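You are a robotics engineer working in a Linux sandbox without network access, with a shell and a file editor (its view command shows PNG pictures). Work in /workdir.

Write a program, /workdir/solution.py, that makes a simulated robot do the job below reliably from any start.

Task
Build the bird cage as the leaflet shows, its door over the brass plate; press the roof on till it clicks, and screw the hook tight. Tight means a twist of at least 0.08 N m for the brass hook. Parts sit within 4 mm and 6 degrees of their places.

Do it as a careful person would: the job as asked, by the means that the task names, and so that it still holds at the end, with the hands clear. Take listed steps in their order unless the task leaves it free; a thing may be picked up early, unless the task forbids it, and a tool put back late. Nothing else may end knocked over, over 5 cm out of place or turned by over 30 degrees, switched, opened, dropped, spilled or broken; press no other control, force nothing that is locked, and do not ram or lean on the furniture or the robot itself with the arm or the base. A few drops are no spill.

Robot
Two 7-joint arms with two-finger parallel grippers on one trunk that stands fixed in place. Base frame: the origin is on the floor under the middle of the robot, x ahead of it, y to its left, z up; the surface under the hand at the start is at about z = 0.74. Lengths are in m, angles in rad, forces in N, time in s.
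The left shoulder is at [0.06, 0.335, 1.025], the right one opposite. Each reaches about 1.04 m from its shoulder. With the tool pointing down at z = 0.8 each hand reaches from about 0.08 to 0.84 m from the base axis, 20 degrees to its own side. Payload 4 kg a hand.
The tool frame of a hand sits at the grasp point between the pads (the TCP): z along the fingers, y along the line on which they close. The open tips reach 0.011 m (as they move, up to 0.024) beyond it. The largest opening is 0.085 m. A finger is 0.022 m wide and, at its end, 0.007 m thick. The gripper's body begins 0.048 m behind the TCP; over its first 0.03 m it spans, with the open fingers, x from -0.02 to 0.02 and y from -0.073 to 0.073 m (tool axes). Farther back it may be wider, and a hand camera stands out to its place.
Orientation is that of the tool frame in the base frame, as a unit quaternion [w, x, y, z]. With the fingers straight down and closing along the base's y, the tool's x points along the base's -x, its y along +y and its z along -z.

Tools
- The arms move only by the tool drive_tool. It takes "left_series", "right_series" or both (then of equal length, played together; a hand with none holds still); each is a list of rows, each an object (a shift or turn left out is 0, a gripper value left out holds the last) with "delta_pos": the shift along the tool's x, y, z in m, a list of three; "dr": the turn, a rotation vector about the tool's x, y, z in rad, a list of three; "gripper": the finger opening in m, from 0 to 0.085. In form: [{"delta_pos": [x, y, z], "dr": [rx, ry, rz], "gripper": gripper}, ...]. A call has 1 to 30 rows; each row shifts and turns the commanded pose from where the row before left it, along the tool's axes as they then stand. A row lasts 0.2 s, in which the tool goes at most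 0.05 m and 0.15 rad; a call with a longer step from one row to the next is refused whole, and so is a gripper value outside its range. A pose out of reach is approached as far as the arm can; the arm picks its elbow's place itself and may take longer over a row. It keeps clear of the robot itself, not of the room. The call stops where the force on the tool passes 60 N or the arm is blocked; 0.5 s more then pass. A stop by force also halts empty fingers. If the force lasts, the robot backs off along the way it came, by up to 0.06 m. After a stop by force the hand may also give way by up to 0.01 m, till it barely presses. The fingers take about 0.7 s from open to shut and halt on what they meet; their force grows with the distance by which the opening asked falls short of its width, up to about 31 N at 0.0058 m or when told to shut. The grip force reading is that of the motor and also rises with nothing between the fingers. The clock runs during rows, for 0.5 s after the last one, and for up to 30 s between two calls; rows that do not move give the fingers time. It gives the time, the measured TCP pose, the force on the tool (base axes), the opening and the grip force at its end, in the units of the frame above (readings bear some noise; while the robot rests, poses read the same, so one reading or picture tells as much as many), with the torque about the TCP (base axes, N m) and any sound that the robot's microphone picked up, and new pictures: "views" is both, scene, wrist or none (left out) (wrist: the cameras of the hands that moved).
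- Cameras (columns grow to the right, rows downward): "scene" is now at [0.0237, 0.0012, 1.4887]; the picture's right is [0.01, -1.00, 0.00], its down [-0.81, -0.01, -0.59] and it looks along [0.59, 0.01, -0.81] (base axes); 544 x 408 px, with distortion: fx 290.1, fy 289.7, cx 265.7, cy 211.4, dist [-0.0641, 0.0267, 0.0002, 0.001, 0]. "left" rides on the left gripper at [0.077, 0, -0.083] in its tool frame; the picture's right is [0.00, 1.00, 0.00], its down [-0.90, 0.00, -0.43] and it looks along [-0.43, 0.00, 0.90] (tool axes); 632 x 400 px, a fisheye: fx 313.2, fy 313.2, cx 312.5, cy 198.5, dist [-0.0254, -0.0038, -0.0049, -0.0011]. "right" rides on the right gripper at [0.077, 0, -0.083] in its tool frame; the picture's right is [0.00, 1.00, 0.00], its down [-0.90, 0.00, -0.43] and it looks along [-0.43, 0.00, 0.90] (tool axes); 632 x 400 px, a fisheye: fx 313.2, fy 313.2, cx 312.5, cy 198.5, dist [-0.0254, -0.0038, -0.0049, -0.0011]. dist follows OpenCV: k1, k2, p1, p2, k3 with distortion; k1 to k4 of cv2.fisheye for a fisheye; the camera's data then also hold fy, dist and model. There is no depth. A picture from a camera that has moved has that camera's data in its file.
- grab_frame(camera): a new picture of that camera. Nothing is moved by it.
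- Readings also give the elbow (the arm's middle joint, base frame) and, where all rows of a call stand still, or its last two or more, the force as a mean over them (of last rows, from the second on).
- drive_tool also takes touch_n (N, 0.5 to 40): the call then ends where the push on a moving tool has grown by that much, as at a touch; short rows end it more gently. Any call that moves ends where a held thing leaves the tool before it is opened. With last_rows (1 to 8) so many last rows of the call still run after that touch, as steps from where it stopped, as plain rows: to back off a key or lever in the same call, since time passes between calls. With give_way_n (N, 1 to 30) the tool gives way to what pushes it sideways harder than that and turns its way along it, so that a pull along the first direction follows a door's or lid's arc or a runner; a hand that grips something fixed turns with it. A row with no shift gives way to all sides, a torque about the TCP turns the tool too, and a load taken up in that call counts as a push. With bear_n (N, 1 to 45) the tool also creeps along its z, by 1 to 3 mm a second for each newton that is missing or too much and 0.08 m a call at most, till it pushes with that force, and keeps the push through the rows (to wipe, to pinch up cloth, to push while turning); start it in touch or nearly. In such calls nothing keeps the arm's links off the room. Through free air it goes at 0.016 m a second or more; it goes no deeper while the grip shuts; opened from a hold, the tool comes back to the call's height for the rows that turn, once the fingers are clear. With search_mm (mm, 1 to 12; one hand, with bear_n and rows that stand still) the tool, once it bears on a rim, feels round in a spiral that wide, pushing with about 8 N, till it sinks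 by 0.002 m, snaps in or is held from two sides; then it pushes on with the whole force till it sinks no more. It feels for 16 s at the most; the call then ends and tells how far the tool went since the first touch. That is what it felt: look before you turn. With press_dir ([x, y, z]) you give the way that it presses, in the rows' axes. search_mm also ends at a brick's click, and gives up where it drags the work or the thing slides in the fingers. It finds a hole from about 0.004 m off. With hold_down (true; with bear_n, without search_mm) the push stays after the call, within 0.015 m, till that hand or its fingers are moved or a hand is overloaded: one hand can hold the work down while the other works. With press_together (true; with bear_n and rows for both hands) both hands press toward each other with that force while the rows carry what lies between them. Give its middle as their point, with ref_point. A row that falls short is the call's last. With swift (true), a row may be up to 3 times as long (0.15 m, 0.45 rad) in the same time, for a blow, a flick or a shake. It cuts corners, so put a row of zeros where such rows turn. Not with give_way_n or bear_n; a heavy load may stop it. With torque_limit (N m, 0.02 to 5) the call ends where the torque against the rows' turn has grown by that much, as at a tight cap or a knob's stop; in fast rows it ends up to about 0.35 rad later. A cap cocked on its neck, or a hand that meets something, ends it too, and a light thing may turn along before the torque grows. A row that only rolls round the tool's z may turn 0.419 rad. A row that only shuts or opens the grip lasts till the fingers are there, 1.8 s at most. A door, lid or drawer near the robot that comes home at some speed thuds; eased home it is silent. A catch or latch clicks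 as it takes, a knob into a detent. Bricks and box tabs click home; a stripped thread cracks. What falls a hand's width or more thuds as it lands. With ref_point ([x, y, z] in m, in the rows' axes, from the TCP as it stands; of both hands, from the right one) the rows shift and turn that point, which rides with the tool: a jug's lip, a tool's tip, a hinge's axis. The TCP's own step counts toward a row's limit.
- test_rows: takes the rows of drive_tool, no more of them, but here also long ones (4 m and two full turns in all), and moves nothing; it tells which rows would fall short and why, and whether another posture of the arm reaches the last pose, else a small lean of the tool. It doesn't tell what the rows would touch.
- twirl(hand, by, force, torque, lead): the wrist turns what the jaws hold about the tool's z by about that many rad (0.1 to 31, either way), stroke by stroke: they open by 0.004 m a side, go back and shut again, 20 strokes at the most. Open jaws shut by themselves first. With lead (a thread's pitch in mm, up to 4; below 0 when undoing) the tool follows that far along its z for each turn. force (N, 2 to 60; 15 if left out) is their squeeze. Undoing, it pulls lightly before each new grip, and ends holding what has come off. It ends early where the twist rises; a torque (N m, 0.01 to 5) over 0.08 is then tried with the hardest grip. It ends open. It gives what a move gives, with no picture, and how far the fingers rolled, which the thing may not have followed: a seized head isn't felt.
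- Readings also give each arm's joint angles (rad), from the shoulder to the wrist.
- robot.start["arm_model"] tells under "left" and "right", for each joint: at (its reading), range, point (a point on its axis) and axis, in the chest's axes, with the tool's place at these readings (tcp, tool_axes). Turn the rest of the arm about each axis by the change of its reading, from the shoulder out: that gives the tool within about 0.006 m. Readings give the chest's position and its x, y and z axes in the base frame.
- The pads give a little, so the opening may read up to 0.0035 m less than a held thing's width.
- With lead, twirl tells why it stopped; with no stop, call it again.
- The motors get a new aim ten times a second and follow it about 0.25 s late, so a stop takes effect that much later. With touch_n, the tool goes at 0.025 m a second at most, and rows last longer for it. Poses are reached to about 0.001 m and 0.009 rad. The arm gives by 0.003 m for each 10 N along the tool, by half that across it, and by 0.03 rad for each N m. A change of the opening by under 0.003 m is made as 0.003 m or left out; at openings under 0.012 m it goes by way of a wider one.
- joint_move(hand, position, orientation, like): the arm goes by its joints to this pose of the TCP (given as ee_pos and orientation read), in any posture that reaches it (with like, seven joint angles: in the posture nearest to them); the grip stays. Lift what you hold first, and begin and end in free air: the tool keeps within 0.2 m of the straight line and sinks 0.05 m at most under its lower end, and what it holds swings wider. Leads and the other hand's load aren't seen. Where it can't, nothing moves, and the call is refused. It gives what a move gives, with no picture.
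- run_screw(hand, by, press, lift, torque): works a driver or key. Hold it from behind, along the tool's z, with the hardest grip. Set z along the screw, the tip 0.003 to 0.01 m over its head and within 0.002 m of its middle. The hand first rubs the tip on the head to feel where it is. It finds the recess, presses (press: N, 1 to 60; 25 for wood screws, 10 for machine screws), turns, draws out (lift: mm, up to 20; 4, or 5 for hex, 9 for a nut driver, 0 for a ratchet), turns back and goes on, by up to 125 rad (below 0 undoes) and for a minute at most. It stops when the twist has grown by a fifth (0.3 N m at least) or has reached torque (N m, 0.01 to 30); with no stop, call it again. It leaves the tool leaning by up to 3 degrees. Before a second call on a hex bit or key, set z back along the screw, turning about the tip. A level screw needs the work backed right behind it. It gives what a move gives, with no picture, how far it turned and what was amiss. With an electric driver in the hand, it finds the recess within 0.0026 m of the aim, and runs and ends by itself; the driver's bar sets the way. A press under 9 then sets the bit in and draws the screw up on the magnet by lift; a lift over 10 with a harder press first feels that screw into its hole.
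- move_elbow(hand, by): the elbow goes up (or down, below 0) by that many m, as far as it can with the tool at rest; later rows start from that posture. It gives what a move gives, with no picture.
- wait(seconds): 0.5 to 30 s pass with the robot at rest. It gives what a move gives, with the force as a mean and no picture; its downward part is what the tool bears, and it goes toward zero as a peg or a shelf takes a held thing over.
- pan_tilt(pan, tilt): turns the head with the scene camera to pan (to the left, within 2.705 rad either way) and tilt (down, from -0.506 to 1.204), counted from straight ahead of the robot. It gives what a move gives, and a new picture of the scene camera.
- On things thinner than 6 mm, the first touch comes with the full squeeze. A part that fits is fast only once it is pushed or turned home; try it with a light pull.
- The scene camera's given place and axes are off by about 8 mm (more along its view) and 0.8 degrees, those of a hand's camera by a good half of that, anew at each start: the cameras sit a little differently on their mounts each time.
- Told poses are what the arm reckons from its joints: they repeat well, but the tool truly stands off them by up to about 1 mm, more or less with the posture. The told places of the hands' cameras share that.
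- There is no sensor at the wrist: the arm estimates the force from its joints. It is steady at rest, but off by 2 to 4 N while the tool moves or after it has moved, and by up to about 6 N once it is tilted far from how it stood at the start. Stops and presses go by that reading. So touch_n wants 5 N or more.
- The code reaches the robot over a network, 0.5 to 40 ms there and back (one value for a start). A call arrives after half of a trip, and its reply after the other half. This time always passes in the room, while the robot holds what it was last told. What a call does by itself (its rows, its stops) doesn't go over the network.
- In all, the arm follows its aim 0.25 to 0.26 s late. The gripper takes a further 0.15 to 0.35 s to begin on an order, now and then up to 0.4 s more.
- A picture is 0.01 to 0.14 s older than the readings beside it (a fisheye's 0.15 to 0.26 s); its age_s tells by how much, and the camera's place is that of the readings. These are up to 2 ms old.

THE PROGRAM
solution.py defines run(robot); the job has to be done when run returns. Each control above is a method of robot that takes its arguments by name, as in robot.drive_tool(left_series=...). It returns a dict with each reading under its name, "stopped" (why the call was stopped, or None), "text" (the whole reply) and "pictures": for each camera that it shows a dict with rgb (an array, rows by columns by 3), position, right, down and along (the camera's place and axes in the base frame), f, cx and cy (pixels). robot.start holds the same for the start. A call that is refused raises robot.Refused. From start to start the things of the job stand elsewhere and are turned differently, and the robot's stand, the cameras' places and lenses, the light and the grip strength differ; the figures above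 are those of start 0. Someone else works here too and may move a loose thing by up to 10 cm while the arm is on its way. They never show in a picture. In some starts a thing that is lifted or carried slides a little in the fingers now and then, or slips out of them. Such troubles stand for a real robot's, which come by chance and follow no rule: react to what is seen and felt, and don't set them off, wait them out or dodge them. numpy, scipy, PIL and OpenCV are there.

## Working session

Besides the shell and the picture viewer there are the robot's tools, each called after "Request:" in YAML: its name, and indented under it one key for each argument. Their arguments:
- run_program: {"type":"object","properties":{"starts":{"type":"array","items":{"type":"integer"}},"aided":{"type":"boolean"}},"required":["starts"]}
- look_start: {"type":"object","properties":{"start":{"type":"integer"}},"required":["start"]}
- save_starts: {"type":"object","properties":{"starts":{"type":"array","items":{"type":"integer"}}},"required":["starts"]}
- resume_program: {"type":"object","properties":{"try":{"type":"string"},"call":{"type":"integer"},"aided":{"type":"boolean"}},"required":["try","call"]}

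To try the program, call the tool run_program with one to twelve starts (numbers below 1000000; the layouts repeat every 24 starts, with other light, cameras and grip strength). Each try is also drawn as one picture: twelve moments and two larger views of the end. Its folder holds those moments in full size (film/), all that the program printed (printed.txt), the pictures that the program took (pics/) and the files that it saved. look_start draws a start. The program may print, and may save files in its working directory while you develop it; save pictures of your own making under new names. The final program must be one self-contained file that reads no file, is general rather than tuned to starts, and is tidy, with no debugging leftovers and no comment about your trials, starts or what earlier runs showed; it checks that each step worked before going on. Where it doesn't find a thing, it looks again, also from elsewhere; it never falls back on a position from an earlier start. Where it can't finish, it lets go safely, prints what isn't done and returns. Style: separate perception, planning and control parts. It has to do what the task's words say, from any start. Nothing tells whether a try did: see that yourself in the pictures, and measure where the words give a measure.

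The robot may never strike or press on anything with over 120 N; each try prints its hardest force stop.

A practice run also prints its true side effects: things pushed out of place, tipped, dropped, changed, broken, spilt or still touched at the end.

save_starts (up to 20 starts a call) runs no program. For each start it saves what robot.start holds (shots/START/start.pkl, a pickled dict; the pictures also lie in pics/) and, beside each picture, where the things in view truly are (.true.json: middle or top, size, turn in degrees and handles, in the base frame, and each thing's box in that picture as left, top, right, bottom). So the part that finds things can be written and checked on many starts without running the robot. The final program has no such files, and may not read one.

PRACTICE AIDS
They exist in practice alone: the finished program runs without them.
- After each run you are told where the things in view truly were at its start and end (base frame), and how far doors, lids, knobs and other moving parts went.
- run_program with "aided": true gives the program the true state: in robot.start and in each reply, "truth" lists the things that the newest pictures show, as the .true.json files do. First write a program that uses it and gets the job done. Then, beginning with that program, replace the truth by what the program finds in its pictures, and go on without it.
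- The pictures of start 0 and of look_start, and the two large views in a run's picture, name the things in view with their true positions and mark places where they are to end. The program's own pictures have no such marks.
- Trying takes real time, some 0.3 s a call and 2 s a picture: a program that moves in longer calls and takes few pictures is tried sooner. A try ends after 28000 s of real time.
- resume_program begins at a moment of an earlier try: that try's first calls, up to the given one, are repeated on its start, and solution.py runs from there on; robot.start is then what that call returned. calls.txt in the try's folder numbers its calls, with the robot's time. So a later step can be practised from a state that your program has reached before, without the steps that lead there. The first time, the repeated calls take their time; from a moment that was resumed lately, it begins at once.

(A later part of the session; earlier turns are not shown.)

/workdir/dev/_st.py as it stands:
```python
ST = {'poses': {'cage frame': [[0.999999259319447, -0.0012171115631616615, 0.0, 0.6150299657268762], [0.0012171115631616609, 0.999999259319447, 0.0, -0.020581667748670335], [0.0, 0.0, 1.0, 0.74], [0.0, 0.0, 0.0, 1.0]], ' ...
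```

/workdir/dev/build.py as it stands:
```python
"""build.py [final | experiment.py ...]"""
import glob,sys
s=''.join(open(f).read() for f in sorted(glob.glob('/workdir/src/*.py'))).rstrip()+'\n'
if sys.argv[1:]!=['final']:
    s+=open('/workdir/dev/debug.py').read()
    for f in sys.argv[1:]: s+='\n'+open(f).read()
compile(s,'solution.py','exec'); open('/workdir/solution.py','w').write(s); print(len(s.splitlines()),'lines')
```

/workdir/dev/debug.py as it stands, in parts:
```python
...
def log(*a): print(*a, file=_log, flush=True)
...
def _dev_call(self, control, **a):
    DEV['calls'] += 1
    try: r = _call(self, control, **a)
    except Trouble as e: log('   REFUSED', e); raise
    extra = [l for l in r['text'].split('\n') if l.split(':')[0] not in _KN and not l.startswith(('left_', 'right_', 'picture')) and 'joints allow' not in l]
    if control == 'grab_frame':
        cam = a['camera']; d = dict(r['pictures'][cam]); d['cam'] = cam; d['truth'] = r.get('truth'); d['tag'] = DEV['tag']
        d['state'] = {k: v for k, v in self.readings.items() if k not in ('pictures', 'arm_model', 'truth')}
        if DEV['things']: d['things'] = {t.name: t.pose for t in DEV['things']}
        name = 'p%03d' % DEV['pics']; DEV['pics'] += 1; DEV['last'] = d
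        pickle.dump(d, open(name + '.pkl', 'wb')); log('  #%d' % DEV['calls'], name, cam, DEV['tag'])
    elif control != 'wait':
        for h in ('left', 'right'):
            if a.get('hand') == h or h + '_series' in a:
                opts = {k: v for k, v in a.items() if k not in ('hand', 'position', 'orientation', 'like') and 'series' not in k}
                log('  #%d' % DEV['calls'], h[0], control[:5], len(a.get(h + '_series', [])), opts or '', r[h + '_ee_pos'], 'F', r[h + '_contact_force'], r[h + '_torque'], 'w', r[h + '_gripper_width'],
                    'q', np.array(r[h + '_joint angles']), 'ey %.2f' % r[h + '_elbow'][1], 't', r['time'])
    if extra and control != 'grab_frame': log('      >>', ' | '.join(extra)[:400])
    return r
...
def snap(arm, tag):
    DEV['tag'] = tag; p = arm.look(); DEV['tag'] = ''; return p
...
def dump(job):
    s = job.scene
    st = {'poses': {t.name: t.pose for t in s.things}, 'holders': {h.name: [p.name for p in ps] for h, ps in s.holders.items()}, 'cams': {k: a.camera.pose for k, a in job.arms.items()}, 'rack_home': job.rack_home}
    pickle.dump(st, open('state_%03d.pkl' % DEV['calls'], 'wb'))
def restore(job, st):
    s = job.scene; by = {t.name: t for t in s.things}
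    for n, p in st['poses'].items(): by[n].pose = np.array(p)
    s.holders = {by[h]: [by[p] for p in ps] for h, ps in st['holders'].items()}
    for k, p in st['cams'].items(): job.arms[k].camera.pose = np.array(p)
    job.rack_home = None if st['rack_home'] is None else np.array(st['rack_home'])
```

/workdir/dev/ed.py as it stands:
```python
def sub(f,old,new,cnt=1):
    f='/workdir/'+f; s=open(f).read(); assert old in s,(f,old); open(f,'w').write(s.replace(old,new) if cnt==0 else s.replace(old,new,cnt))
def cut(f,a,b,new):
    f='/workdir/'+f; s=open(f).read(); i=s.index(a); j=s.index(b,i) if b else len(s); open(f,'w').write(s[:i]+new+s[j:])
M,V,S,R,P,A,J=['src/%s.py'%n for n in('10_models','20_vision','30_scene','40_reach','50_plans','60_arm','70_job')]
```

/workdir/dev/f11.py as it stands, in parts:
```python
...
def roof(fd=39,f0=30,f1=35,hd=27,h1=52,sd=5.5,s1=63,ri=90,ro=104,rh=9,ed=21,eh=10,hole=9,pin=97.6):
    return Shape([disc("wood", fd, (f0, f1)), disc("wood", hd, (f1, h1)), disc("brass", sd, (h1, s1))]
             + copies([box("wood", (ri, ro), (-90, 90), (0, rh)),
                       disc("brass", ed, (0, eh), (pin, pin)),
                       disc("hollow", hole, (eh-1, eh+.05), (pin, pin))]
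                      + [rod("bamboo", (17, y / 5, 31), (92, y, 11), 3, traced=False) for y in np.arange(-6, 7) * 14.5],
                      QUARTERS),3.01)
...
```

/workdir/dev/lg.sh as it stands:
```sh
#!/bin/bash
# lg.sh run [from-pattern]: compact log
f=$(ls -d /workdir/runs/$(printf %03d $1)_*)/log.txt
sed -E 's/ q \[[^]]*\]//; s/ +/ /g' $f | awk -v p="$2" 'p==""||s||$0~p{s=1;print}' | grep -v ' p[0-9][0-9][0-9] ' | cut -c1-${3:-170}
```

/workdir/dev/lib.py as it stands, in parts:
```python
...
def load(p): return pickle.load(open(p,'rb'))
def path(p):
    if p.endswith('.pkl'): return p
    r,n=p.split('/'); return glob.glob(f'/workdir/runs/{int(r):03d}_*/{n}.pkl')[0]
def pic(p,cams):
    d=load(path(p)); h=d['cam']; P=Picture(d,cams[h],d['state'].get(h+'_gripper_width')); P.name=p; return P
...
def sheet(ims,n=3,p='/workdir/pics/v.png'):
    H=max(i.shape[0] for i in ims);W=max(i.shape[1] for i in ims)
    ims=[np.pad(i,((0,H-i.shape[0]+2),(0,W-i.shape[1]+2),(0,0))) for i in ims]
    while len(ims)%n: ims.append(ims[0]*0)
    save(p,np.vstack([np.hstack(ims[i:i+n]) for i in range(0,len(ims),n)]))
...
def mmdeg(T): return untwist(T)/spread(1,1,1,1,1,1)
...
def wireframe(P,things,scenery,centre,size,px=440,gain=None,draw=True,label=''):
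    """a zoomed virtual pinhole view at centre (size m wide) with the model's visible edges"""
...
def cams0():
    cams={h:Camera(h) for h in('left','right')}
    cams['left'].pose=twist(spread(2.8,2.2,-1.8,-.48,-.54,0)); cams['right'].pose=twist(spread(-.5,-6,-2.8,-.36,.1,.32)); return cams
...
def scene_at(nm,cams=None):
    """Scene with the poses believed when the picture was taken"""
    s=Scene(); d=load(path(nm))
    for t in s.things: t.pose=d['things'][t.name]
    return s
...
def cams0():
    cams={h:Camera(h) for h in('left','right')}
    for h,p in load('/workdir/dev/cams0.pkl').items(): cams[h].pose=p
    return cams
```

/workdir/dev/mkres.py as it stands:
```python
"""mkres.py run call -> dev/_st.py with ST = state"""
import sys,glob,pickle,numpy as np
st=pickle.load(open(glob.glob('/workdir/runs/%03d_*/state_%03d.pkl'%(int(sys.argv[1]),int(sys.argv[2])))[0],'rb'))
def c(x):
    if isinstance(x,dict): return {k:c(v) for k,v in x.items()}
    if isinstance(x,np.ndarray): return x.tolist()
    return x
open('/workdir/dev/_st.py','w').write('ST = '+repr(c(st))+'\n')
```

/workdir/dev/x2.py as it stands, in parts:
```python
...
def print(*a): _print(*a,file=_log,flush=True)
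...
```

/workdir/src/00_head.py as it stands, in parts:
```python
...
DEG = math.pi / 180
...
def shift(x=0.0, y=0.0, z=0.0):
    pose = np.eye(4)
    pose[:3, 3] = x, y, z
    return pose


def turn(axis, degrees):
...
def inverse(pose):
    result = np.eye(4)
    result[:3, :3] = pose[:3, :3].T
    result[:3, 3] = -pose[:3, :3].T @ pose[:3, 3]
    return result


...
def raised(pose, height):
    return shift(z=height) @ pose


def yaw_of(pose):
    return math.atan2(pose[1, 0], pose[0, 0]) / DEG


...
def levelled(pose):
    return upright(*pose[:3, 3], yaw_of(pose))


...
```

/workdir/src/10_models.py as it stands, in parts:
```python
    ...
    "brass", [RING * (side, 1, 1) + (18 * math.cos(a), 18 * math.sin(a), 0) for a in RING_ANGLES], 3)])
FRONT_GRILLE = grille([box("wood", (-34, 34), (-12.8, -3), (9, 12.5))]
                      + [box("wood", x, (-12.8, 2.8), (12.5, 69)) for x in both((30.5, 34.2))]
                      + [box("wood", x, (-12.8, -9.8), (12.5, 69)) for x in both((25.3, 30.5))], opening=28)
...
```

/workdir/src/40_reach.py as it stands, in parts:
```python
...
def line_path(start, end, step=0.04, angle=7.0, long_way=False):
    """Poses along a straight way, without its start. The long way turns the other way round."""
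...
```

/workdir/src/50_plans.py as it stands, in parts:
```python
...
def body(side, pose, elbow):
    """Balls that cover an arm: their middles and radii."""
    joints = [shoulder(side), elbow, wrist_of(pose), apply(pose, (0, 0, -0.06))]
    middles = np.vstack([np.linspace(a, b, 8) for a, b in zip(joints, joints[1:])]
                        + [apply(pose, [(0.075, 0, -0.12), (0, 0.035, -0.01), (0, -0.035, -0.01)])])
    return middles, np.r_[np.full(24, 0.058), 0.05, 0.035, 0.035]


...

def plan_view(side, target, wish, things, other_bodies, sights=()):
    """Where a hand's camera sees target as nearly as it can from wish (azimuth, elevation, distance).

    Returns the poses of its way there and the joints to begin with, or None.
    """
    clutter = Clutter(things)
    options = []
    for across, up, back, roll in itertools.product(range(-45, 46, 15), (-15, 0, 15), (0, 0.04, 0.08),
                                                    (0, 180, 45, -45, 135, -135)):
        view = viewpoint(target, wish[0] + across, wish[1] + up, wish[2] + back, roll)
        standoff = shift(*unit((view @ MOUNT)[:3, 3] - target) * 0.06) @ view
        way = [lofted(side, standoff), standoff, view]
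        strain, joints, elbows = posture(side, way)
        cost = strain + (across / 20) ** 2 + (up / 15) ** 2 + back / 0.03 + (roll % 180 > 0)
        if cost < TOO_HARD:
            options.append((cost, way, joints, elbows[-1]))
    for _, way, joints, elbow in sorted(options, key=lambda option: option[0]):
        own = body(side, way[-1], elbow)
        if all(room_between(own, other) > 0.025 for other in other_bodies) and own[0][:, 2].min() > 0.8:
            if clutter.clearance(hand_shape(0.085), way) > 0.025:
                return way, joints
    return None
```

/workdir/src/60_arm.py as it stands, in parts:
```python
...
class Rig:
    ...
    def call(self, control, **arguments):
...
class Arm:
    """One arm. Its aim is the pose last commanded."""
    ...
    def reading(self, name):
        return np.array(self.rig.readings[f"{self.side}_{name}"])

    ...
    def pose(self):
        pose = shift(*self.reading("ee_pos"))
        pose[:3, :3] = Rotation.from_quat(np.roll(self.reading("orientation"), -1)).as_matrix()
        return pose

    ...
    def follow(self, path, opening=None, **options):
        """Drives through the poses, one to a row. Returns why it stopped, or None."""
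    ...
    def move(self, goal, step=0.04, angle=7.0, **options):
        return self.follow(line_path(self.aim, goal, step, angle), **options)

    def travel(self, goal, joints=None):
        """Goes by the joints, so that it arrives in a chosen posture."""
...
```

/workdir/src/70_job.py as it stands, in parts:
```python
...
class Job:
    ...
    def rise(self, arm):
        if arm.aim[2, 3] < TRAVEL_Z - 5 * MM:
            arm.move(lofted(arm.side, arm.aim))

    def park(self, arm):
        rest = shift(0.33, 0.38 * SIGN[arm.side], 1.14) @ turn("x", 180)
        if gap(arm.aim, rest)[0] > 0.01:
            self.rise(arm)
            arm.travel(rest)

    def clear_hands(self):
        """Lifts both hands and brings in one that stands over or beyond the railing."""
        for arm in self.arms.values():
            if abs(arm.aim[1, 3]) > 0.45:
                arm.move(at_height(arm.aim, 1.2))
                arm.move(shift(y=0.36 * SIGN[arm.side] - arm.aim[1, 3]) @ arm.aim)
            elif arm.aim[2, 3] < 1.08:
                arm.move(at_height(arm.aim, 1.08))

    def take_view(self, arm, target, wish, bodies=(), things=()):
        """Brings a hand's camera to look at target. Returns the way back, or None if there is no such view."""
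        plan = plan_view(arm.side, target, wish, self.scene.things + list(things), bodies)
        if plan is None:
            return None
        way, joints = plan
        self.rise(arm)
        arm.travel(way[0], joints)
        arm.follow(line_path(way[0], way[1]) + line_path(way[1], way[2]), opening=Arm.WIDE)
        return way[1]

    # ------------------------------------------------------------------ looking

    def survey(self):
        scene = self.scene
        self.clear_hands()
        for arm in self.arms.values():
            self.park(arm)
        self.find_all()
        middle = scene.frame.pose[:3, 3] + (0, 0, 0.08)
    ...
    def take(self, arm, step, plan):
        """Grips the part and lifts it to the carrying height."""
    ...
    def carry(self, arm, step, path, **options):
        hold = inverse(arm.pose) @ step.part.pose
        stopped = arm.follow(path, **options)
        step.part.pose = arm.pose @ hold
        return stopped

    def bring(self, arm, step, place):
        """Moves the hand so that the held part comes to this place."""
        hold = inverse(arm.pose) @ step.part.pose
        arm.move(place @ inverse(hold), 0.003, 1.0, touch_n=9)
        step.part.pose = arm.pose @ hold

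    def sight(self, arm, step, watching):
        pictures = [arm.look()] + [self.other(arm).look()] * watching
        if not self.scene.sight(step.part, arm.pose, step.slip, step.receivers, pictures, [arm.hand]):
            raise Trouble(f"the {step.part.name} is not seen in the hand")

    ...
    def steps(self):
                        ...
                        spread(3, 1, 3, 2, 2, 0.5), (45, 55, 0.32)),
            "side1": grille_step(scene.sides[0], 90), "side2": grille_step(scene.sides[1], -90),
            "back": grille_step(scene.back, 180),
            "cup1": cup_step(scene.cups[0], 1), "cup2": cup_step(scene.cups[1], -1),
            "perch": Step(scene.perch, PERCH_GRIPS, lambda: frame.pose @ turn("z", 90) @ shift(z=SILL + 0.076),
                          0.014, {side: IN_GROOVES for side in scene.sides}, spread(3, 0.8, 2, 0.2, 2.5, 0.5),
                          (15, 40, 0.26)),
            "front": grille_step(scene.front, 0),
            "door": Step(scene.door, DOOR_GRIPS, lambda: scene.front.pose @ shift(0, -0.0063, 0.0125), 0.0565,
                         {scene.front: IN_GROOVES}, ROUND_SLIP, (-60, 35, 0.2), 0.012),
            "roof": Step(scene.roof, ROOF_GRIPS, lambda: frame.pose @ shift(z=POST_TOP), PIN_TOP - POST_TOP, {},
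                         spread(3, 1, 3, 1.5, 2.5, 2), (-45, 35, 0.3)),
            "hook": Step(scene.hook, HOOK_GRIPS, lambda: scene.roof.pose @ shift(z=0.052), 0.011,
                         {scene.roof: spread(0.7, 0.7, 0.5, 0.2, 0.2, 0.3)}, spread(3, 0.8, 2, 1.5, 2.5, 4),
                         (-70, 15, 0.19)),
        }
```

Request:
resume_program:
  try: "014_start0"
  call: 393
  aided: true

```text
start 0: the program ran to its end; ended at 878 s after 96 calls; force stops 0; side effects: none; picture: runs/015_start0/film.png
truly, at the start (base frame, m): side grille middle [0.72, 0.22, 0.832], turned -92.0 degrees; side grille middle [0.775, 0.218, 0.832], turned -92.0 degrees; back grille middle [0.844, 0.216, 0.832], turned -92.0 degrees; front grille middle [0.659, 0.222, 0.832], turned -92.0 degrees; sliding door middle [0.466, -0.299, 0.794], turned -90.0 degrees; floor pan middle [0.557, 0.195, 0.751], turned -89.0 degrees; wooden perch middle [0.511, 0.378, 0.772], turned -86.0 degrees; seed cup middle [0.48, -0.171, 0.755], turned -105.0 degrees; seed cup middle [0.55, -0.269, 0.755], turned -101.0 degrees; cage roof middle [0.728, -0.295, 0.771], turned -78.0 degrees; brass hook middle [0.476, -0.369, 0.79], turned 0.0 degrees; door holder middle [0.475, -0.324, 0.761], turned -90.0 degrees; perch holder middle [0.511, 0.378, 0.757], turned -86.0 degrees; cage frame middle [0.615, -0.02, 0.834], turned -90.0 degrees
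truly, at the end (base frame, m): side grille middle [0.615, -0.108, 0.844], turned 0.0 degrees; side grille middle [0.615, 0.069, 0.844], turned -180.0 degrees; back grille middle [0.69, -0.02, 0.844], turned 90.0 degrees; front grille middle [0.515, -0.02, 0.844], turned -90.0 degrees; sliding door middle [0.505, -0.019, 0.822], turned -89.0 degrees; floor pan middle [0.616, -0.021, 0.769], turned -90.0 degrees; wooden perch middle [0.615, -0.019, 0.846], turned -90.0 degrees; seed cup middle [0.684, 0.024, 0.857], turned 160.0 degrees; seed cup middle [0.685, -0.062, 0.857], turned 142.0 degrees; cage roof middle [0.615, -0.02, 0.952], turned -90.0 degrees; brass hook middle [0.476, -0.368, 0.79], turned 0.0 degrees; cage frame middle [0.615, -0.02, 0.834], turned -90.0 degrees; grille holder middle [0.751, 0.218, 0.765], turned -93.0 degrees; door holder middle [0.476, -0.323, 0.761], turned -90.0 degrees; cage leaflet middle [0.993, -0.059, 0.873], turned -88.0 degrees
```

```bash
cd /workdir && dev/lg.sh 15 '' 260; cat runs/015_start0/printed.txt
```

```text
== install ['sliding door']
 #1 l joint 0 [0.33, 0.3804, 1.1396] F [0.7, -0.6, 1.1] [0.04, 0.12, -0.1] w 0.0141 ey 0.33 t 722.7
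== take ['sliding door']
 #2 r joint 0 [0.4523, -0.299, 1.0297] F [0.6, -0.8, 1.1] [-0.16, 0.48, 0.04] w 0.0853 ey -0.44 t 738.0
 #3 r drive 1 [0.4523, -0.2989, 1.0297] F [0.7, -0.9, 1.1] [-0.14, 0.47, 0.06] w 0.0319 ey -0.44 t 739.5
 FIT door holder:0.80 | door holder [ 1.7 -0.7 0. 0. 0. -0.2] n 265
 FIT sliding door:0.91 | sliding door [0. 0. 0. 1. 0. 0.2] n 93
 FIT hook:0.74 | hook [-0.3 -0.1 0. -0.1 0. -0.3] n 44
 #6 r drive 4 [0.438, -0.301, 0.8836] F [2.2, -2.1, 0.7] [-0.01, 0.66, -0.01] w 0.0315 ey -0.43 t 742.3
 FIT door holder:0.76 | door holder [-0. 0.6 0. 0. 0. -0. ] n 315
 FIT sliding door:0.76 | sliding door [-0.1 -0.3 0. -0.9 0. 0.4] n 96
 FIT hook:0.82 | hook [ 0.4 -0.3 0. -0.1 0. 0.7] n 73
 #9 r drive 1 [0.4385, -0.3009, 0.8737] F [1.7, -1.3, 2.1] [-0.01, 0.52, -0.11] w 0.0315 ey -0.43 t 744.2
 #10 r drive 8 {'touch_n': 9} [0.4519, -0.3007, 0.8355] F [-0.3, -1.9, 1.5] [0.1, 0.32, 0.01] w 0.0315 ey -0.41 t 746.4
 #11 r drive 1 [0.452, -0.3008, 0.8356] F [-0.1, -1.9, 1.7] [0.07, 0.32, 0.01] w 0.0141 ey -0.41 t 747.5
 #12 r drive 12 [0.4519, -0.3002, 1.0142] F [0.5, -2.1, 0.3] [0.1, 0.26, -0.01] w 0.0141 ey -0.43 t 750.4
 #13 l joint 0 [0.4602, 0.1822, 1.0303] F [2.6, 1.0, 4.1] [0.46, 0.11, -0.45] w 0.0141 ey 0.43 t 760.0
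 #14 l drive 4 [0.4724, 0.1336, 0.9279] F [4.0, 1.7, 3.4] [0.2, 0.19, -0.64] w 0.0853 ey 0.45 t 761.2
 #15 r drive 10 [0.4791, -0.0197, 1.0131] F [0.7, -0.6, 1.4] [0.03, 0.43, -0.08] w 0.0141 ey -0.30 t 764.0
 #16 r drive 17 {'touch_n': 9} [0.4788, -0.0201, 0.9299] F [0.3, -1.1, 2.5] [-0.05, 0.36, 0.0] w 0.0141 ey -0.29 t 767.9
 FIT sliding door:0.66/0.83 cage frame:0.80/0.85 front grille:0.76/0.69 | sliding door [ 1.4 -0.2 0.9 0. -1.7 0.4] front grille [-0.1 -0. 0. -0. 0. 0. ] n 1194
 BRING [ 0.11 -11.31 10.24 1.71 0.07 -0.4 ]
 #21 r drive 6 {'touch_n': 9} [0.4925, -0.02, 0.9199] F [2.0, -1.0, 2.5] [0.0, 0.58, 0.1] w 0.0141 ey -0.29 t 773.1
 FIT sliding door:0.75/0.73 cage frame:0.79/0.86 front grille:0.72/0.62 | sliding door [ 0.3 -0.2 -0.3 0.1 0.2 0.1] front grille [ 0.2 -0. -0.2 0. 0. 0. ] n 1142
 BRING [-0.51 -0.67 -0.61 -0.2 -0.06 0.1 ]
 #26 r drive 1 {'touch_n': 9} [0.4922, -0.0203, 0.9187] F [1.8, -1.3, 2.6] [0.0, 0.58, 0.14] w 0.0141 ey -0.29 t 777.2
 FIT sliding door:0.70/0.75 cage frame:0.79/0.86 front grille:0.68/0.62 | sliding door [-0.2 0.3 -0.2 0. -0.1 -0.1] front grille [-0.1 0.1 0.1 0. 0. 0. ] n 1124
 BRING [-0.35 -0.71 -1.6 -0.15 -0.16 0.15]
 #31 r drive 1 {'touch_n': 9} [0.4922, -0.0203, 0.9188] F [1.7, -1.4, 2.6] [0.01, 0.57, 0.15] w 0.0141 ey -0.29 t 781.3
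 FIT sliding door:0.81/0.76 cage frame:0.83/0.86 front grille:0.72/0.62 | sliding door [-0.1 0.2 0.1 0.1 0. -0. ] front grille [-0.1 0.1 0. 0. 0. 0. ] n 1126
 BRING [-0.23 -0.7 -1.69 -0.19 -0.27 0.12]
 #36 r drive 1 {'touch_n': 9} [0.4921, -0.0212, 0.919] F [1.6, -1.4, 2.9] [0.03, 0.64, 0.12] w 0.0141 ey -0.29 t 785.4
== lower ['sliding door']
 #37 r drive 8 {'touch_n': 6} [0.4926, -0.0213, 0.9093] F [1.7, -0.1, 2.5] [-0.24, 0.67, 0.1] w 0.0141 ey -0.29 t 787.5
 #38 r drive 9 {'touch_n': 10} [0.4924, -0.0206, 0.864] F [0.7, -1.0, 3.0] [-0.17, 0.46, 0.03] w 0.0141 ey -0.27 t 789.8
 #39 r drive 5 {'touch_n': 6} [0.4925, -0.0204, 0.8638] F [0.7, -1.0, 3.2] [-0.17, 0.41, 0.0] w 0.0141 ey -0.27 t 791.2
 >> stopped in row 4 (right hand): the force on the tool changed by as much as was asked; the commanded pose now lies on the row's line, as far along as the tool got
 LOWERED [-0.02 -0.39 3.81 -0.19 -0.27 0.12]
 #40 r drive 1 [0.4924, -0.0205, 0.8638] F [0.7, -0.7, 2.4] [-0.19, 0.43, -0.02] w 0.0221 ey -0.27 t 792.3
 #41 r drive 5 [0.4798, -0.0214, 0.9021] F [0.1, -1.8, 1.0] [-0.03, 0.29, -0.1] w 0.0221 ey -0.29 t 793.8
== check ['sliding door']
 FIT sliding door:0.49/0.62 cage frame:0.85/0.85 | sliding door [-0.3 -0.1 -0.9 0.8 0.5 0.5] n 661
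 CHECK [-0.3 -0.51 2.88 0.64 0.19 0.62] (0.5137 -0.0201 0.7839 y-89.27 t0.71)
 #46 r drive 4 [0.4789, -0.0218, 1.0307] F [-0.7, -0.9, 0.0] [-0.18, 0.22, 0.05] w 0.0221 ey -0.31 t 798.2
 #47 l drive 2 [0.459, 0.1821, 0.9624] F [3.0, 0.6, 4.9] [0.5, 0.21, -0.59] w 0.0853 ey 0.47 t 799.1
== install ['roof']
 #48 l drive 2 [0.4584, 0.1821, 1.0299] F [4.0, 2.4, 3.5] [0.19, 0.1, -0.6] w 0.0853 ey 0.44 t 800.2
 #49 l joint 0 [0.3302, 0.3802, 1.1399] F [-0.1, 1.0, 2.9] [-0.26, 0.04, -0.02] w 0.0853 ey 0.33 t 812.3
== take ['roof']
 #50 r joint 0 [0.7237, -0.2963, 1.0295] F [1.2, -0.3, 1.0] [-0.21, 0.47, -0.04] w 0.0221 ey -0.33 t 817.9
 #51 r drive 1 [0.7236, -0.2963, 1.0296] F [1.1, -0.4, 1.2] [-0.17, 0.45, -0.06] w 0.0601 ey -0.33 t 819.2
 FIT roof:0.90 | roof [ 0.7 -2.4 0. 0. 0. -0.1] n 393
 #54 r drive 5 [0.7148, -0.2983, 0.8529] F [0.7, -1.0, 1.9] [-0.11, 0.47, -0.11] w 0.0601 ey -0.33 t 822.0
 FIT roof:0.74 | roof [ 0. 0.4 0. 0. 0. -0. ] n 452
 #57 r drive 1 [0.7149, -0.2982, 0.8429] F [1.2, -1.2, 0.7] [-0.1, 0.36, 0.03] w 0.0601 ey -0.33 t 824.0
 #58 r drive 8 {'touch_n': 9} [0.722, -0.2973, 0.8027] F [1.2, -0.9, 0.8] [-0.09, 0.44, 0.1] w 0.0601 ey -0.33 t 826.1
 #59 r drive 1 [0.7219, -0.2974, 0.8032] F [1.1, -1.2, 0.9] [0.07, 0.32, 0.03] w 0.0279 ey -0.33 t 827.2
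 #60 r drive 13 [0.7214, -0.297, 1.0032] F [0.3, -1.6, 0.1] [-0.09, 0.15, 0.12] w 0.0279 ey -0.33 t 830.3
 #61 l joint 0 [0.4833, 0.1112, 1.1202] F [-0.2, 1.5, 3.1] [-0.12, -0.01, -0.02] w 0.0853 ey 0.33 t 839.0
 #62 l drive 3 [0.5176, 0.0761, 1.0863] F [1.7, 0.7, 3.7] [-0.09, 0.48, -0.13] w 0.0853 ey 0.31 t 840.1
 #63 r drive 10 [0.6103, -0.0206, 1.0029] F [0.2, 0.0, 0.6] [-0.24, 0.22, 0.01] w 0.0279 ey -0.18 t 842.6
 #64 r drive 1 {'touch_n': 9} [0.6103, -0.0204, 1.0067] F [-0.3, -0.2, 0.7] [-0.17, 0.25, 0.11] w 0.0279 ey -0.18 t 843.4
 FIT roof:0.70/0.70 cage frame:0.53/0.73 | roof [ 1. -0.4 1.4 0.1 0.1 0.4] n 1020
 BRING [-1.03 -0.76 10.53 -0.17 0.23 -0.12]
 #69 r drive 4 {'touch_n': 9} [0.6096, -0.0206, 0.9958] F [-0.6, -0.1, 0.7] [-0.24, 0.22, 0.12] w 0.0279 ey -0.18 t 848.4
 FIT roof:0.74/0.76 cage frame:0.47/0.78 | roof [-0.2 0.4 0.4 0.1 0. -0. ] n 965
== lower ['roof']
 #74 r drive 8 {'touch_n': 6} [0.6095, -0.0204, 0.9849] F [-0.5, -0.1, 1.6] [-0.19, 0.19, 0.02] w 0.0279 ey -0.18 t 854.1
 #75 r drive 3 {'touch_n': 6} [0.6094, -0.0204, 0.9847] F [-1.8, -0.9, 6.8] [-0.2, 0.07, 0.0] w 0.0279 ey -0.18 t 855.4
 LOWERED [-0.15 -0.29 2.19 -0.08 0.36 0.01]
 #80 r drive 6 {'bear_n': 10} [0.6095, -0.0204, 0.9846] F [-1.9, 0.3, 9.1] [-0.27, 0.15, 0.02] w 0.0279 ey -0.18 t 859.2
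 #81 r drive 6 {'bear_n': 18} [0.6097, -0.0202, 0.9844] F [-5.5, -1.3, 16.6] [-0.29, 0.23, 0.02] w 0.0279 ey -0.18 t 860.9
 #82 r drive 6 {'bear_n': 26} [0.6103, -0.0204, 0.9803] F [-8.7, -2.6, 22.0] [-0.34, 0.21, 0.03] w 0.0279 ey -0.18 t 862.6
 >> heard: snap
 #83 r drive 6 {'bear_n': 34} [0.6109, -0.0204, 0.979] F [-13.5, -4.7, 31.9] [-0.48, 0.46, -0.03] w 0.0279 ey -0.18 t 864.3
 #84 r drive 6 {'bear_n': 42} [0.6109, -0.0204, 0.9789] F [-15.0, -5.7, 38.3] [-0.54, 0.55, -0.05] w 0.0279 ey -0.18 t 866.0
 #89 r drive 1 [0.6111, -0.0204, 0.9788] F [0.1, 0.0, 2.4] [-0.3, 0.23, 0.01] w 0.0359 ey -0.18 t 870.0
 #90 r drive 5 [0.6078, -0.0205, 0.9896] F [1.0, -0.4, 1.0] [-0.26, 0.38, -0.2] w 0.0357 ey -0.18 t 872.0
== check ['roof']
 FIT roof:0.77/0.71 cage frame:0.34/0.80 | roof [ 1. -0.2 -1.1 0. -0.5 -0.1] n 946
 CHECK [ 0.84 -0.49 1.1 -0.05 -0.15 -0.1 ] (0.6142 -0.0201 0.9194 y179.97 t0.16)
 #95 r drive 2 [0.6077, -0.0205, 1.0298] F [0.6, -0.1, 1.2] [-0.28, 0.52, -0.02] w 0.0357 ey -0.18 t 876.7
 #96 l drive 2 [0.4825, 0.1115, 1.1195] F [1.8, -0.2, 2.8] [0.07, 0.38, -0.12] w 0.0853 ey 0.33 t 877.6
```

View /workdir/runs/015_start0/film.png

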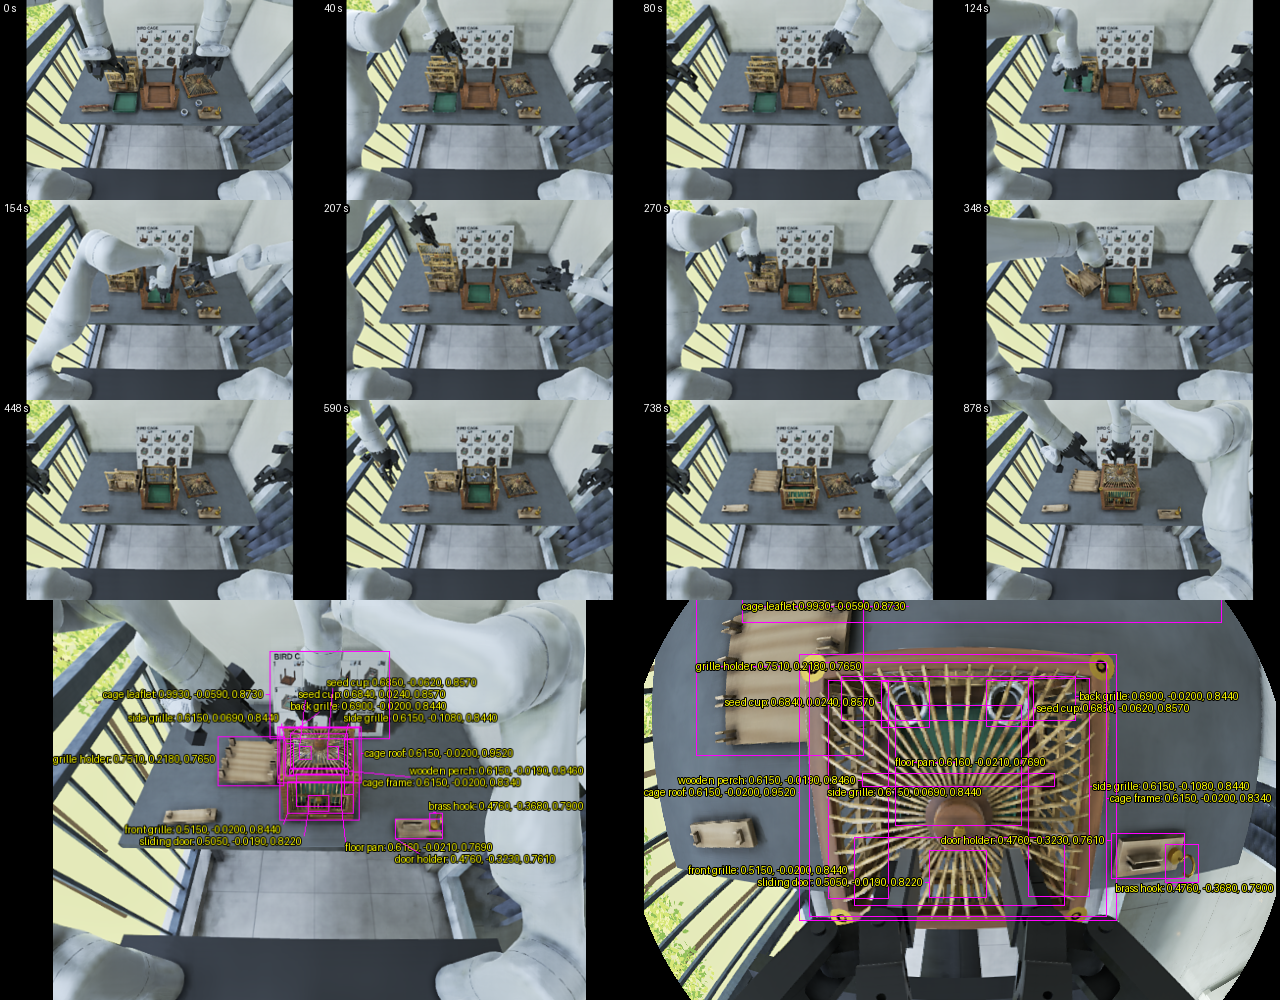

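```bash
cd /workdir
tail -3 runs/015_start0/calls.txt; ls runs/015_start0/state*; python3 dev/mkres.py 15 96
python3 - <<'E'
exec(open('dev/ed.py').read())
sub(J,'shift(0, -0.0063, 0.0125), 0.0565','shift(0, -0.0063, 0.016), 0.053')
sub(M,'(-12.8, -3), (9, 12.5))]','(-12.8, -3), (12, 15))]')
sub(M,'(12.5, 69)','(15, 69)',0)
E
cat > dev/e9.py <<'E'
def run(robot):
    job = Job(robot); restore(job, ST)
    try:
        S = job.steps(); step = S['hook']; part = step.part
        job.scene.roof.pose = levelled(job.scene.roof.pose)
        arm = job.arms['right']; helper = job.arms['left']
        plan = job.plan(arm, step)
        job.park(helper); job.take(arm, step, plan)
        seat = step.seat(); over = raised(seat, 0.035) @ plan.goal_turn
        job.carry(arm, step, line_path(arm.aim, raised(arm.aim, over[2, 3] - part.pose[2, 3])))
        job.carry(arm, step, line_path(arm.aim, over @ plan.grip, 0.03, 6, plan.long_way))
        back = -2.5 - arm.reading('joint angles')[6]
        n = int(abs(back) / 0.4) + 1
        job.carry(arm, step, [arm.aim @ turn('z', back / DEG * (k + 1) / n) for k in range(n)])
        bodies = [body('right', arm.aim, arm.reading('elbow'))]
        wb = job.take_view(helper, seat[:3, 3] + (0, 0, 0.02), step.view, bodies, [part])
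        gt = turn('z', yaw_of(part.pose) - yaw_of(seat))
        for _ in range(4):
            job.sight(arm, step, True)
            place = raised(step.seat() @ gt, step.entry + 0.004)
            job.bring(arm, step, place)
        job.carry(arm, step, line_path(arm.aim, raised(arm.aim, -0.014), 0.0015), touch_n=6)
        log('LOW', mmdeg(inverse(step.seat() @ gt) @ part.pose))
        snap(helper, 'on'); snap(arm, 'on')
        helper.move(wb)
        arm.move(raised(arm.aim, -0.0015))
        for k in range(4):
            r = arm.follow([arm.aim @ turn('z', 10 * (j + 1)) for j in range(9)], torque_limit=0.06)
            r = job.rig.call('wait', seconds=0.5); log(k, r['right_contact_force'], r['right_torque'], [x for x in r if not x.startswith(('left_', 'right_'))])
            if k == 2: break
        snap(helper, 'turned')
    except Trouble as e:
        print('TROUBLE', e); log('TROUBLE', e)
    dump(job)
E
python3 dev/build.py dev/truth.py dev/aid.py dev/_st.py dev/e9.py
```

```text
487 874.0 s grab_frame
488 876.7 s drive_tool
489 877.6 s drive_tool
runs/015_start0/state_000.pkl
runs/015_start0/state_047.pkl
runs/015_start0/state_096.pkl
1631 lines
```

Request:
resume_program:
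  try: "015_start0"
  call: 489
  aided: true

```text
start 0: the program ran to its end; ended at 906 s after 16 calls; force stops 0; side effects: cage hook is still touched; picture: runs/016_start0/film.png
truly, at the start (base frame, m): side grille middle [0.72, 0.22, 0.832], turned -92.0 degrees; side grille middle [0.775, 0.218, 0.832], turned -92.0 degrees; back grille middle [0.844, 0.216, 0.832], turned -92.0 degrees; front grille middle [0.659, 0.222, 0.832], turned -92.0 degrees; sliding door middle [0.466, -0.299, 0.794], turned -90.0 degrees; floor pan middle [0.557, 0.195, 0.751], turned -89.0 degrees; wooden perch middle [0.511, 0.378, 0.772], turned -86.0 degrees; seed cup middle [0.48, -0.171, 0.755], turned -105.0 degrees; seed cup middle [0.55, -0.269, 0.755], turned -101.0 degrees; cage roof middle [0.728, -0.295, 0.771], turned -78.0 degrees; brass hook middle [0.476, -0.369, 0.79], turned 0.0 degrees; door holder middle [0.475, -0.324, 0.761], turned -90.0 degrees; perch holder middle [0.511, 0.378, 0.757], turned -86.0 degrees; cage frame middle [0.615, -0.02, 0.834], turned -90.0 degrees
truly, at the end (base frame, m): side grille middle [0.615, -0.108, 0.844], turned 0.0 degrees; side grille middle [0.615, 0.069, 0.844], turned -180.0 degrees; back grille middle [0.69, -0.02, 0.844], turned 90.0 degrees; front grille middle [0.515, -0.02, 0.844], turned -90.0 degrees; sliding door middle [0.505, -0.019, 0.822], turned -89.0 degrees; floor pan middle [0.616, -0.02, 0.769], turned -90.0 degrees; wooden perch middle [0.615, -0.019, 0.846], turned -90.0 degrees; seed cup middle [0.685, 0.024, 0.857], turned 160.0 degrees; seed cup middle [0.685, -0.062, 0.857], turned 142.0 degrees; cage roof middle [0.615, -0.02, 0.952], turned -90.0 degrees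; brass hook middle [0.614, -0.019, 1.038], turned 114.0 degrees; cage frame middle [0.615, -0.02, 0.834], turned -90.0 degrees; grille holder middle [0.751, 0.218, 0.765], turned -93.0 degrees; cage leaflet middle [0.993, -0.059, 0.873], turned -88.0 degrees; perch holder middle [0.51, 0.378, 0.757], turned -86.0 degrees; door holder middle [0.476, -0.324, 0.761], turned -90.0 degrees
TROUBLE the robot refused joint_move: it found no way there; nothing moved
```

```bash
cd /workdir && cat runs/016_start0/log.txt | cut -c1-260; cat runs/016_start0/printed.txt
```

```text
  #1 l joint 0  [0.3299, 0.3804, 1.1401] F [2.0, 0.8, 1.4] [-0.22, 0.24, -0.07] w 0.0853 q [-0.07 -0.1   0.1   1.65  0.01  1.59  0.17] ey 0.33 t 884.6
== take ['hook']
  #2 r joint 0  [0.4755, -0.3713, 1.0302] F [0.9, -0.9, 1.4] [-0.03, 0.3, 0.05] w 0.0357 q [-0.07  0.28  0.04  1.58 -0.01  1.28  0.12] ey -0.34 t 887.2
  #3 r drive 1  [0.4754, -0.3712, 1.0301] F [0.9, -0.9, 1.2] [-0.01, 0.33, 0.08] w 0.0403 q [-0.07  0.28  0.04  1.58 -0.01  1.28  0.12] ey -0.34 t 888.3
  #5 p000 right take hook
     FIT door holder:0.93 | door holder [-1.5 -1.7  0.   0.   0.   0.1] n 172
     FIT hook:0.83 | hook [-0.7  0.1  0.   0.4  0.  -0.5] n 32
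  #6 r drive 5  [0.4736, -0.3694, 0.8348] F [0.3, -0.6, 1.4] [-0.16, 0.24, -0.11] w 0.0403 q [-0.1   0.54  0.    1.91  0.    0.7   0.09] ey -0.36 t 891.0
  #8 p001 right take hook
     FIT door holder:0.79 | door holder [ 0.1  0.5  0.   0.   0.  -0. ] n 246
     FIT hook:0.81 | hook [-0.4  0.1  0.  -0.1  0.  -0.5] n 53
  #9 r drive 1  [0.473, -0.3695, 0.8247] F [0.3, -0.1, 1.5] [-0.14, 0.2, 0.0] w 0.0403 q [-0.09  0.56  0.01  1.93  0.    0.66  0.09] ey -0.36 t 892.9
  #10 r drive 9 {'touch_n': 9} [0.4735, -0.3695, 0.7853] F [0.5, -0.4, 0.8] [-0.12, 0.16, -0.1] w 0.0403 q [-0.09  0.64  0.01  1.95 -0.    0.56  0.09] ey -0.36 t 895.2
  #11 r drive 1  [0.4735, -0.3693, 0.7855] F [0.3, 0.0, 1.5] [-0.14, 0.11, -0.1] w 0.026 q [-0.09  0.64  0.01  1.95 -0.    0.56  0.09] ey -0.36 t 896.3
  #12 r drive 14  [0.4735, -0.3694, 1.0211] F [0.9, -0.6, -1.6] [-0.17, 0.35, -0.07] w 0.026 q [-0.09  0.28  0.01  1.61  0.    1.25  0.09] ey -0.35 t 899.6
  #13 r drive 1  [0.4729, -0.3692, 1.0336] F [1.0, -0.2, -0.6] [-0.16, 0.44, -0.05] w 0.026 q [-0.09  0.27  0.01  1.58  0.    1.29  0.09] ey -0.35 t 900.3
  #14 r drive 13  [0.6142, -0.0201, 1.0337] F [-0.1, -1.4, -0.3] [0.12, 0.15, 0.02] w 0.026 q [ 0.5   0.89 -0.05  0.51  0.04  1.74 -0.52] ey -0.18 t 903.4
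  #15 r drive 5  [0.6142, -0.0206, 1.0339] F [1.1, -0.2, -0.1] [-0.23, 0.33, -0.09] w 0.026 q [ 0.43  0.9  -0.33  0.53  0.26  1.74  1.39] ey -0.20 t 906.0
   REFUSED the robot refused joint_move: it found no way there; nothing moved
TROUBLE the robot refused joint_move: it found no way there; nothing moved
TROUBLE the robot refused joint_move: it found no way there; nothing moved
```

```bash
cd /workdir
python3 - <<'E'
exec(open('dev/ed.py').read())
sub(P,'''    Returns the poses of its way there and the joints to begin with, or None.
''','''    Yields the poses of a way there and the joints to begin with, the best first.
''')
sub(P,'''                return way, joints
    return None
''','''                yield way, joints
''')
sub(P,'def plan_view(','def plan_views(')
cut(J,'        plan = plan_view(','    # ------------------------------------------------------------------ looking','''        self.rise(arm)
        for way, joints in itertools.islice(plan_views(arm.side, target, wish, self.scene.things + list(things), bodies), 8):
            try:
                arm.travel(way[0], joints)
            except Trouble:
                continue
            arm.follow(line_path(way[0], way[1]) + line_path(way[1], way[2]), opening=Arm.WIDE)
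            return way[1]
        return None

''')
sub('dev/e9.py',"back = -2.5 - arm.reading('joint angles')[6]","back = -(2.5 - arm.reading('joint angles')[6])")
sub('dev/debug.py',"except Trouble as e: log('   REFUSED', e); raise","except Trouble as e: log('   REFUSED', e, {k: np.round(v, 3) for k, v in a.items() if k in ('position', 'orientation', 'like')}); raise")
E
python3 dev/build.py dev/truth.py dev/aid.py dev/_st.py dev/e9.py
```

```text
1631 lines
```

Request:
resume_program:
  try: "015_start0"
  call: 489
  aided: true

```text
start 0: the program ran to its end; ended at 946 s after 54 calls; force stops 0; side effects: cage hook is still touched; picture: runs/017_start0/film.png
truly, at the start (base frame, m): side grille middle [0.72, 0.22, 0.832], turned -92.0 degrees; side grille middle [0.775, 0.218, 0.832], turned -92.0 degrees; back grille middle [0.844, 0.216, 0.832], turned -92.0 degrees; front grille middle [0.659, 0.222, 0.832], turned -92.0 degrees; sliding door middle [0.466, -0.299, 0.794], turned -90.0 degrees; floor pan middle [0.557, 0.195, 0.751], turned -89.0 degrees; wooden perch middle [0.511, 0.378, 0.772], turned -86.0 degrees; seed cup middle [0.48, -0.171, 0.755], turned -105.0 degrees; seed cup middle [0.55, -0.269, 0.755], turned -101.0 degrees; cage roof middle [0.728, -0.295, 0.771], turned -78.0 degrees; brass hook middle [0.476, -0.369, 0.79], turned 0.0 degrees; door holder middle [0.475, -0.324, 0.761], turned -90.0 degrees; perch holder middle [0.511, 0.378, 0.757], turned -86.0 degrees; cage frame middle [0.615, -0.02, 0.834], turned -90.0 degrees
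truly, at the end (base frame, m): side grille middle [0.615, -0.108, 0.844], turned 0.0 degrees; side grille middle [0.615, 0.069, 0.844], turned -180.0 degrees; back grille middle [0.69, -0.02, 0.844], turned 90.0 degrees; front grille middle [0.515, -0.02, 0.844], turned -90.0 degrees; sliding door middle [0.505, -0.019, 0.822], turned -89.0 degrees; floor pan middle [0.616, -0.02, 0.769], turned -90.0 degrees; wooden perch middle [0.615, -0.019, 0.846], turned -90.0 degrees; seed cup middle [0.685, 0.024, 0.857], turned 160.0 degrees; seed cup middle [0.685, -0.062, 0.857], turned 142.0 degrees; cage roof middle [0.615, -0.02, 0.952], turned -90.0 degrees; brass hook middle [0.617, -0.019, 1.014], turned 75.0 degrees; cage frame middle [0.615, -0.02, 0.834], turned -90.0 degrees; grille holder middle [0.751, 0.218, 0.765], turned -93.0 degrees; perch holder middle [0.51, 0.378, 0.757], turned -86.0 degrees; cage leaflet middle [0.993, -0.059, 0.873], turned -88.0 degrees; door holder middle [0.476, -0.324, 0.761], turned -90.0 degrees
```

```bash
cd /workdir && tail -n +18 runs/017_start0/log.txt | cut -c1-260; cat runs/017_start0/printed.txt
```

```text
  #15 r drive 8  [0.6136, -0.0196, 1.0321] F [1.2, -0.5, -0.1] [-0.05, 0.28, -0.15] w 0.026 q [ 0.39  0.92 -0.52  0.52  0.41  1.75  2.38] ey -0.21 t 907.1
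   REFUSED the robot refused joint_move: it found no way there; nothing moved {'position': array([0.6 , 0.12, 1.03]), 'orientation': array([ 0.52,  0.47, -0.43,  0.57]), 'like': array([-0.3 ,  1.04, -0.2 ,  1.57,  1.66, -1.64, -0.56])}
   REFUSED the robot refused joint_move: it found no way there; nothing moved {'position': array([0.55, 0.15, 1.03]), 'orientation': array([ 0.44,  0.52, -0.37,  0.63]), 'like': array([-0.42,  0.93, -0.22,  2.01,  1.51, -1.57, -0.2 ])}
  #18 l joint 0  [0.5518, 0.1513, 1.0302] F [3.4, 2.4, 3.3] [-0.01, 0.29, -0.49] w 0.0853 q [-0.46  0.52 -0.34  1.92 -1.26  1.   -0.85] ey 0.42 t 911.6
  #19 l drive 3  [0.5721, 0.0944, 1.0249] F [3.5, 2.6, 3.6] [0.1, 0.36, -0.54] w 0.0853 q [-0.33  0.55 -0.38  1.88 -1.34  0.89 -0.87] ey 0.41 t 912.7
  #21 p002 right take hook
  #23 p003 left take hook
     FIT hook:0.60/0.50 cage frame:0.53/0.68 roof:0.86/0.63 | hook [ 1.  -0.2  0.  -0.4 -0.7 -1.1] roof [-0.2  0.7  0.2  0.  -0.1  0.1] n 824
     BRING [ 1.61 -1.03 18.64 -0.36  0.93  0.96]
  #24 r drive 7 {'touch_n': 9} [0.6155, -0.0211, 1.0137] F [1.2, 0.6, 1.8] [-0.22, 0.38, -0.02] w 0.026 q [ 0.38  0.94 -0.52  0.55  0.4   1.72  2.36] ey -0.21 t 918.6
  #26 p004 right take hook
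  #28 p005 left take hook
     FIT hook:0.76/0.71 cage frame:0.56/0.74 roof:0.84/0.64 | hook [ 0.4 -0.2 -0.4  0.1 -0.6  0.4] roof [-0.1  0.2  0.1  0.   0.1  0.1] n 803
     BRING [ 0.15  0.21 -0.11 -0.13  0.45 -0.49]
  #29 r drive 1 {'touch_n': 9} [0.6154, -0.0209, 1.0134] F [1.4, -0.1, 1.3] [-0.17, 0.42, -0.1] w 0.026 q [ 0.38  0.95 -0.52  0.53  0.4   1.74  2.38] ey -0.21 t 923.2
  #31 p006 right take hook
  #33 p007 left take hook
     FIT hook:0.59/0.64 cage frame:0.48/0.73 roof:0.85/0.61 | hook [ 0.  -0.2 -0.4  0.3 -0.9 -0.8] roof [ 0.1 -0.   0.1  0.  -0.  -0. ] n 790
     BRING [ 0.06  0.55 -0.32  0.23  0.83  0.73]
  #34 r drive 2 {'touch_n': 9} [0.616, -0.0214, 1.0137] F [1.6, -0.3, 1.7] [-0.14, 0.5, -0.04] w 0.026 q [ 0.38  0.95 -0.52  0.51  0.39  1.76  2.37] ey -0.21 t 927.9
  #36 p008 right take hook
  #38 p009 left take hook
     FIT hook:0.69/0.55 cage frame:0.42/0.73 roof:0.84/0.63 | hook [-0.1 -0.1  0.   0.2  0.2  0.4] roof [-0.1 -0.1  0.  -0.  -0.  -0. ] n 805
     BRING [ 0.1   0.81 -0.38  0.04 -0.15 -0.46]
  #39 r drive 1 {'touch_n': 9} [0.6156, -0.0215, 1.0151] F [1.3, 0.1, 1.9] [-0.18, 0.52, -0.13] w 0.026 q [ 0.38  0.95 -0.52  0.51  0.4   1.76  2.38] ey -0.21 t 932.4
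  #40 r drive 10 {'touch_n': 6} [0.6154, -0.0215, 1.0107] F [1.0, -1.0, 2.2] [-0.14, 0.47, -0.16] w 0.026 q [ 0.38  0.95 -0.52  0.53  0.39  1.75  2.38] ey -0.21 t 934.4
      >> stopped in row 8 (right hand): the force on the tool changed by as much as was asked; the commanded pose now lies on the row's line, as far along as the tool got
LOW [ 0.29  0.86 11.22  0.03 -0.14  0.12]
  #42 p010 left on
  #44 p011 right on
  #45 l drive 2  [0.5513, 0.1509, 1.0258] F [3.4, 2.7, 4.1] [0.15, 0.33, -0.53] w 0.0853 q [-0.45  0.52 -0.34  1.93 -1.27  1.   -0.83] ey 0.43 t 937.4
  #46 r drive 1  [0.6154, -0.0213, 1.0107] F [1.1, -0.7, 3.8] [-0.14, 0.46, -0.17] w 0.026 q [ 0.38  0.95 -0.52  0.53  0.39  1.74  2.38] ey -0.21 t 938.1
  #47 r drive 9 {'torque_limit': 0.06} [0.6152, -0.0212, 1.0107] F [0.6, -0.7, 1.7] [-0.07, 0.21, 0.0] w 0.026 q [ 0.38  0.95 -0.51  0.53  0.39  1.74  2.33] ey -0.21 t 938.9
      >> stopped in row 2 (right hand): the torque grew by the amount asked; the commanded pose is now the measured one
0 [0.6, -0.6, 1.3] [-0.11, 0.24, 0.0] ['stopped', 'text', 'time', 'chest position', 'chest axes', 'head pan, tilt', 'truth', 'pictures']
  #49 r drive 9 {'torque_limit': 0.06} [0.6153, -0.0206, 1.0109] F [1.2, -0.6, 0.3] [-0.04, 0.37, -0.09] w 0.026 q [ 0.42  0.93 -0.3   0.54  0.22  1.72  1.05] ey -0.20 t 942.2
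      >> stopped in row 9 (right hand): the torque grew by the amount asked; the commanded pose is now the measured one
1 [1.4, -0.5, 0.2] [-0.04, 0.4, -0.07] ['stopped', 'text', 'time', 'chest position', 'chest axes', 'head pan, tilt', 'truth', 'pictures']
  #51 r drive 9 {'torque_limit': 0.06} [0.6157, -0.0215, 1.0105] F [1.3, -0.3, -0.6] [-0.16, 0.45, -0.06] w 0.026 q [ 0.44  0.92 -0.25  0.54  0.18  1.72  0.72] ey -0.19 t 944.4
      >> stopped in row 4 (right hand): the torque grew by the amount asked; the commanded pose is now the measured one
2 [1.3, -0.4, -0.6] [-0.16, 0.43, -0.06] ['stopped', 'text', 'time', 'chest position', 'chest axes', 'head pan, tilt', 'truth', 'pictures']
  #54 p012 left turned
```

```bash
cd /workdir && cat > /tmp/a.py <<'E'
exec(open('/workdir/dev/lib.py').read())
cams=cams0(); s=scene_at('17/p010')
ims=[]
for n in ('p008','p009','p010','p011','p012'):
    P=pic('17/'+n,cams); s=scene_at('17/'+n)
    for d in (0,1): ims.append(wireframe(P,[s.hook,s.roof],[s.hook,s.roof],s.roof.pose[:3,3]+(0,0,.075),.08,380,draw=d))
for n in('p008','p009'): ims.append(cv2.resize(load(path('17/'+n))['rgb'],(380,240)))
sheet(ims,4)
E
python3 /tmp/a.py
```

```text
(no output)
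```

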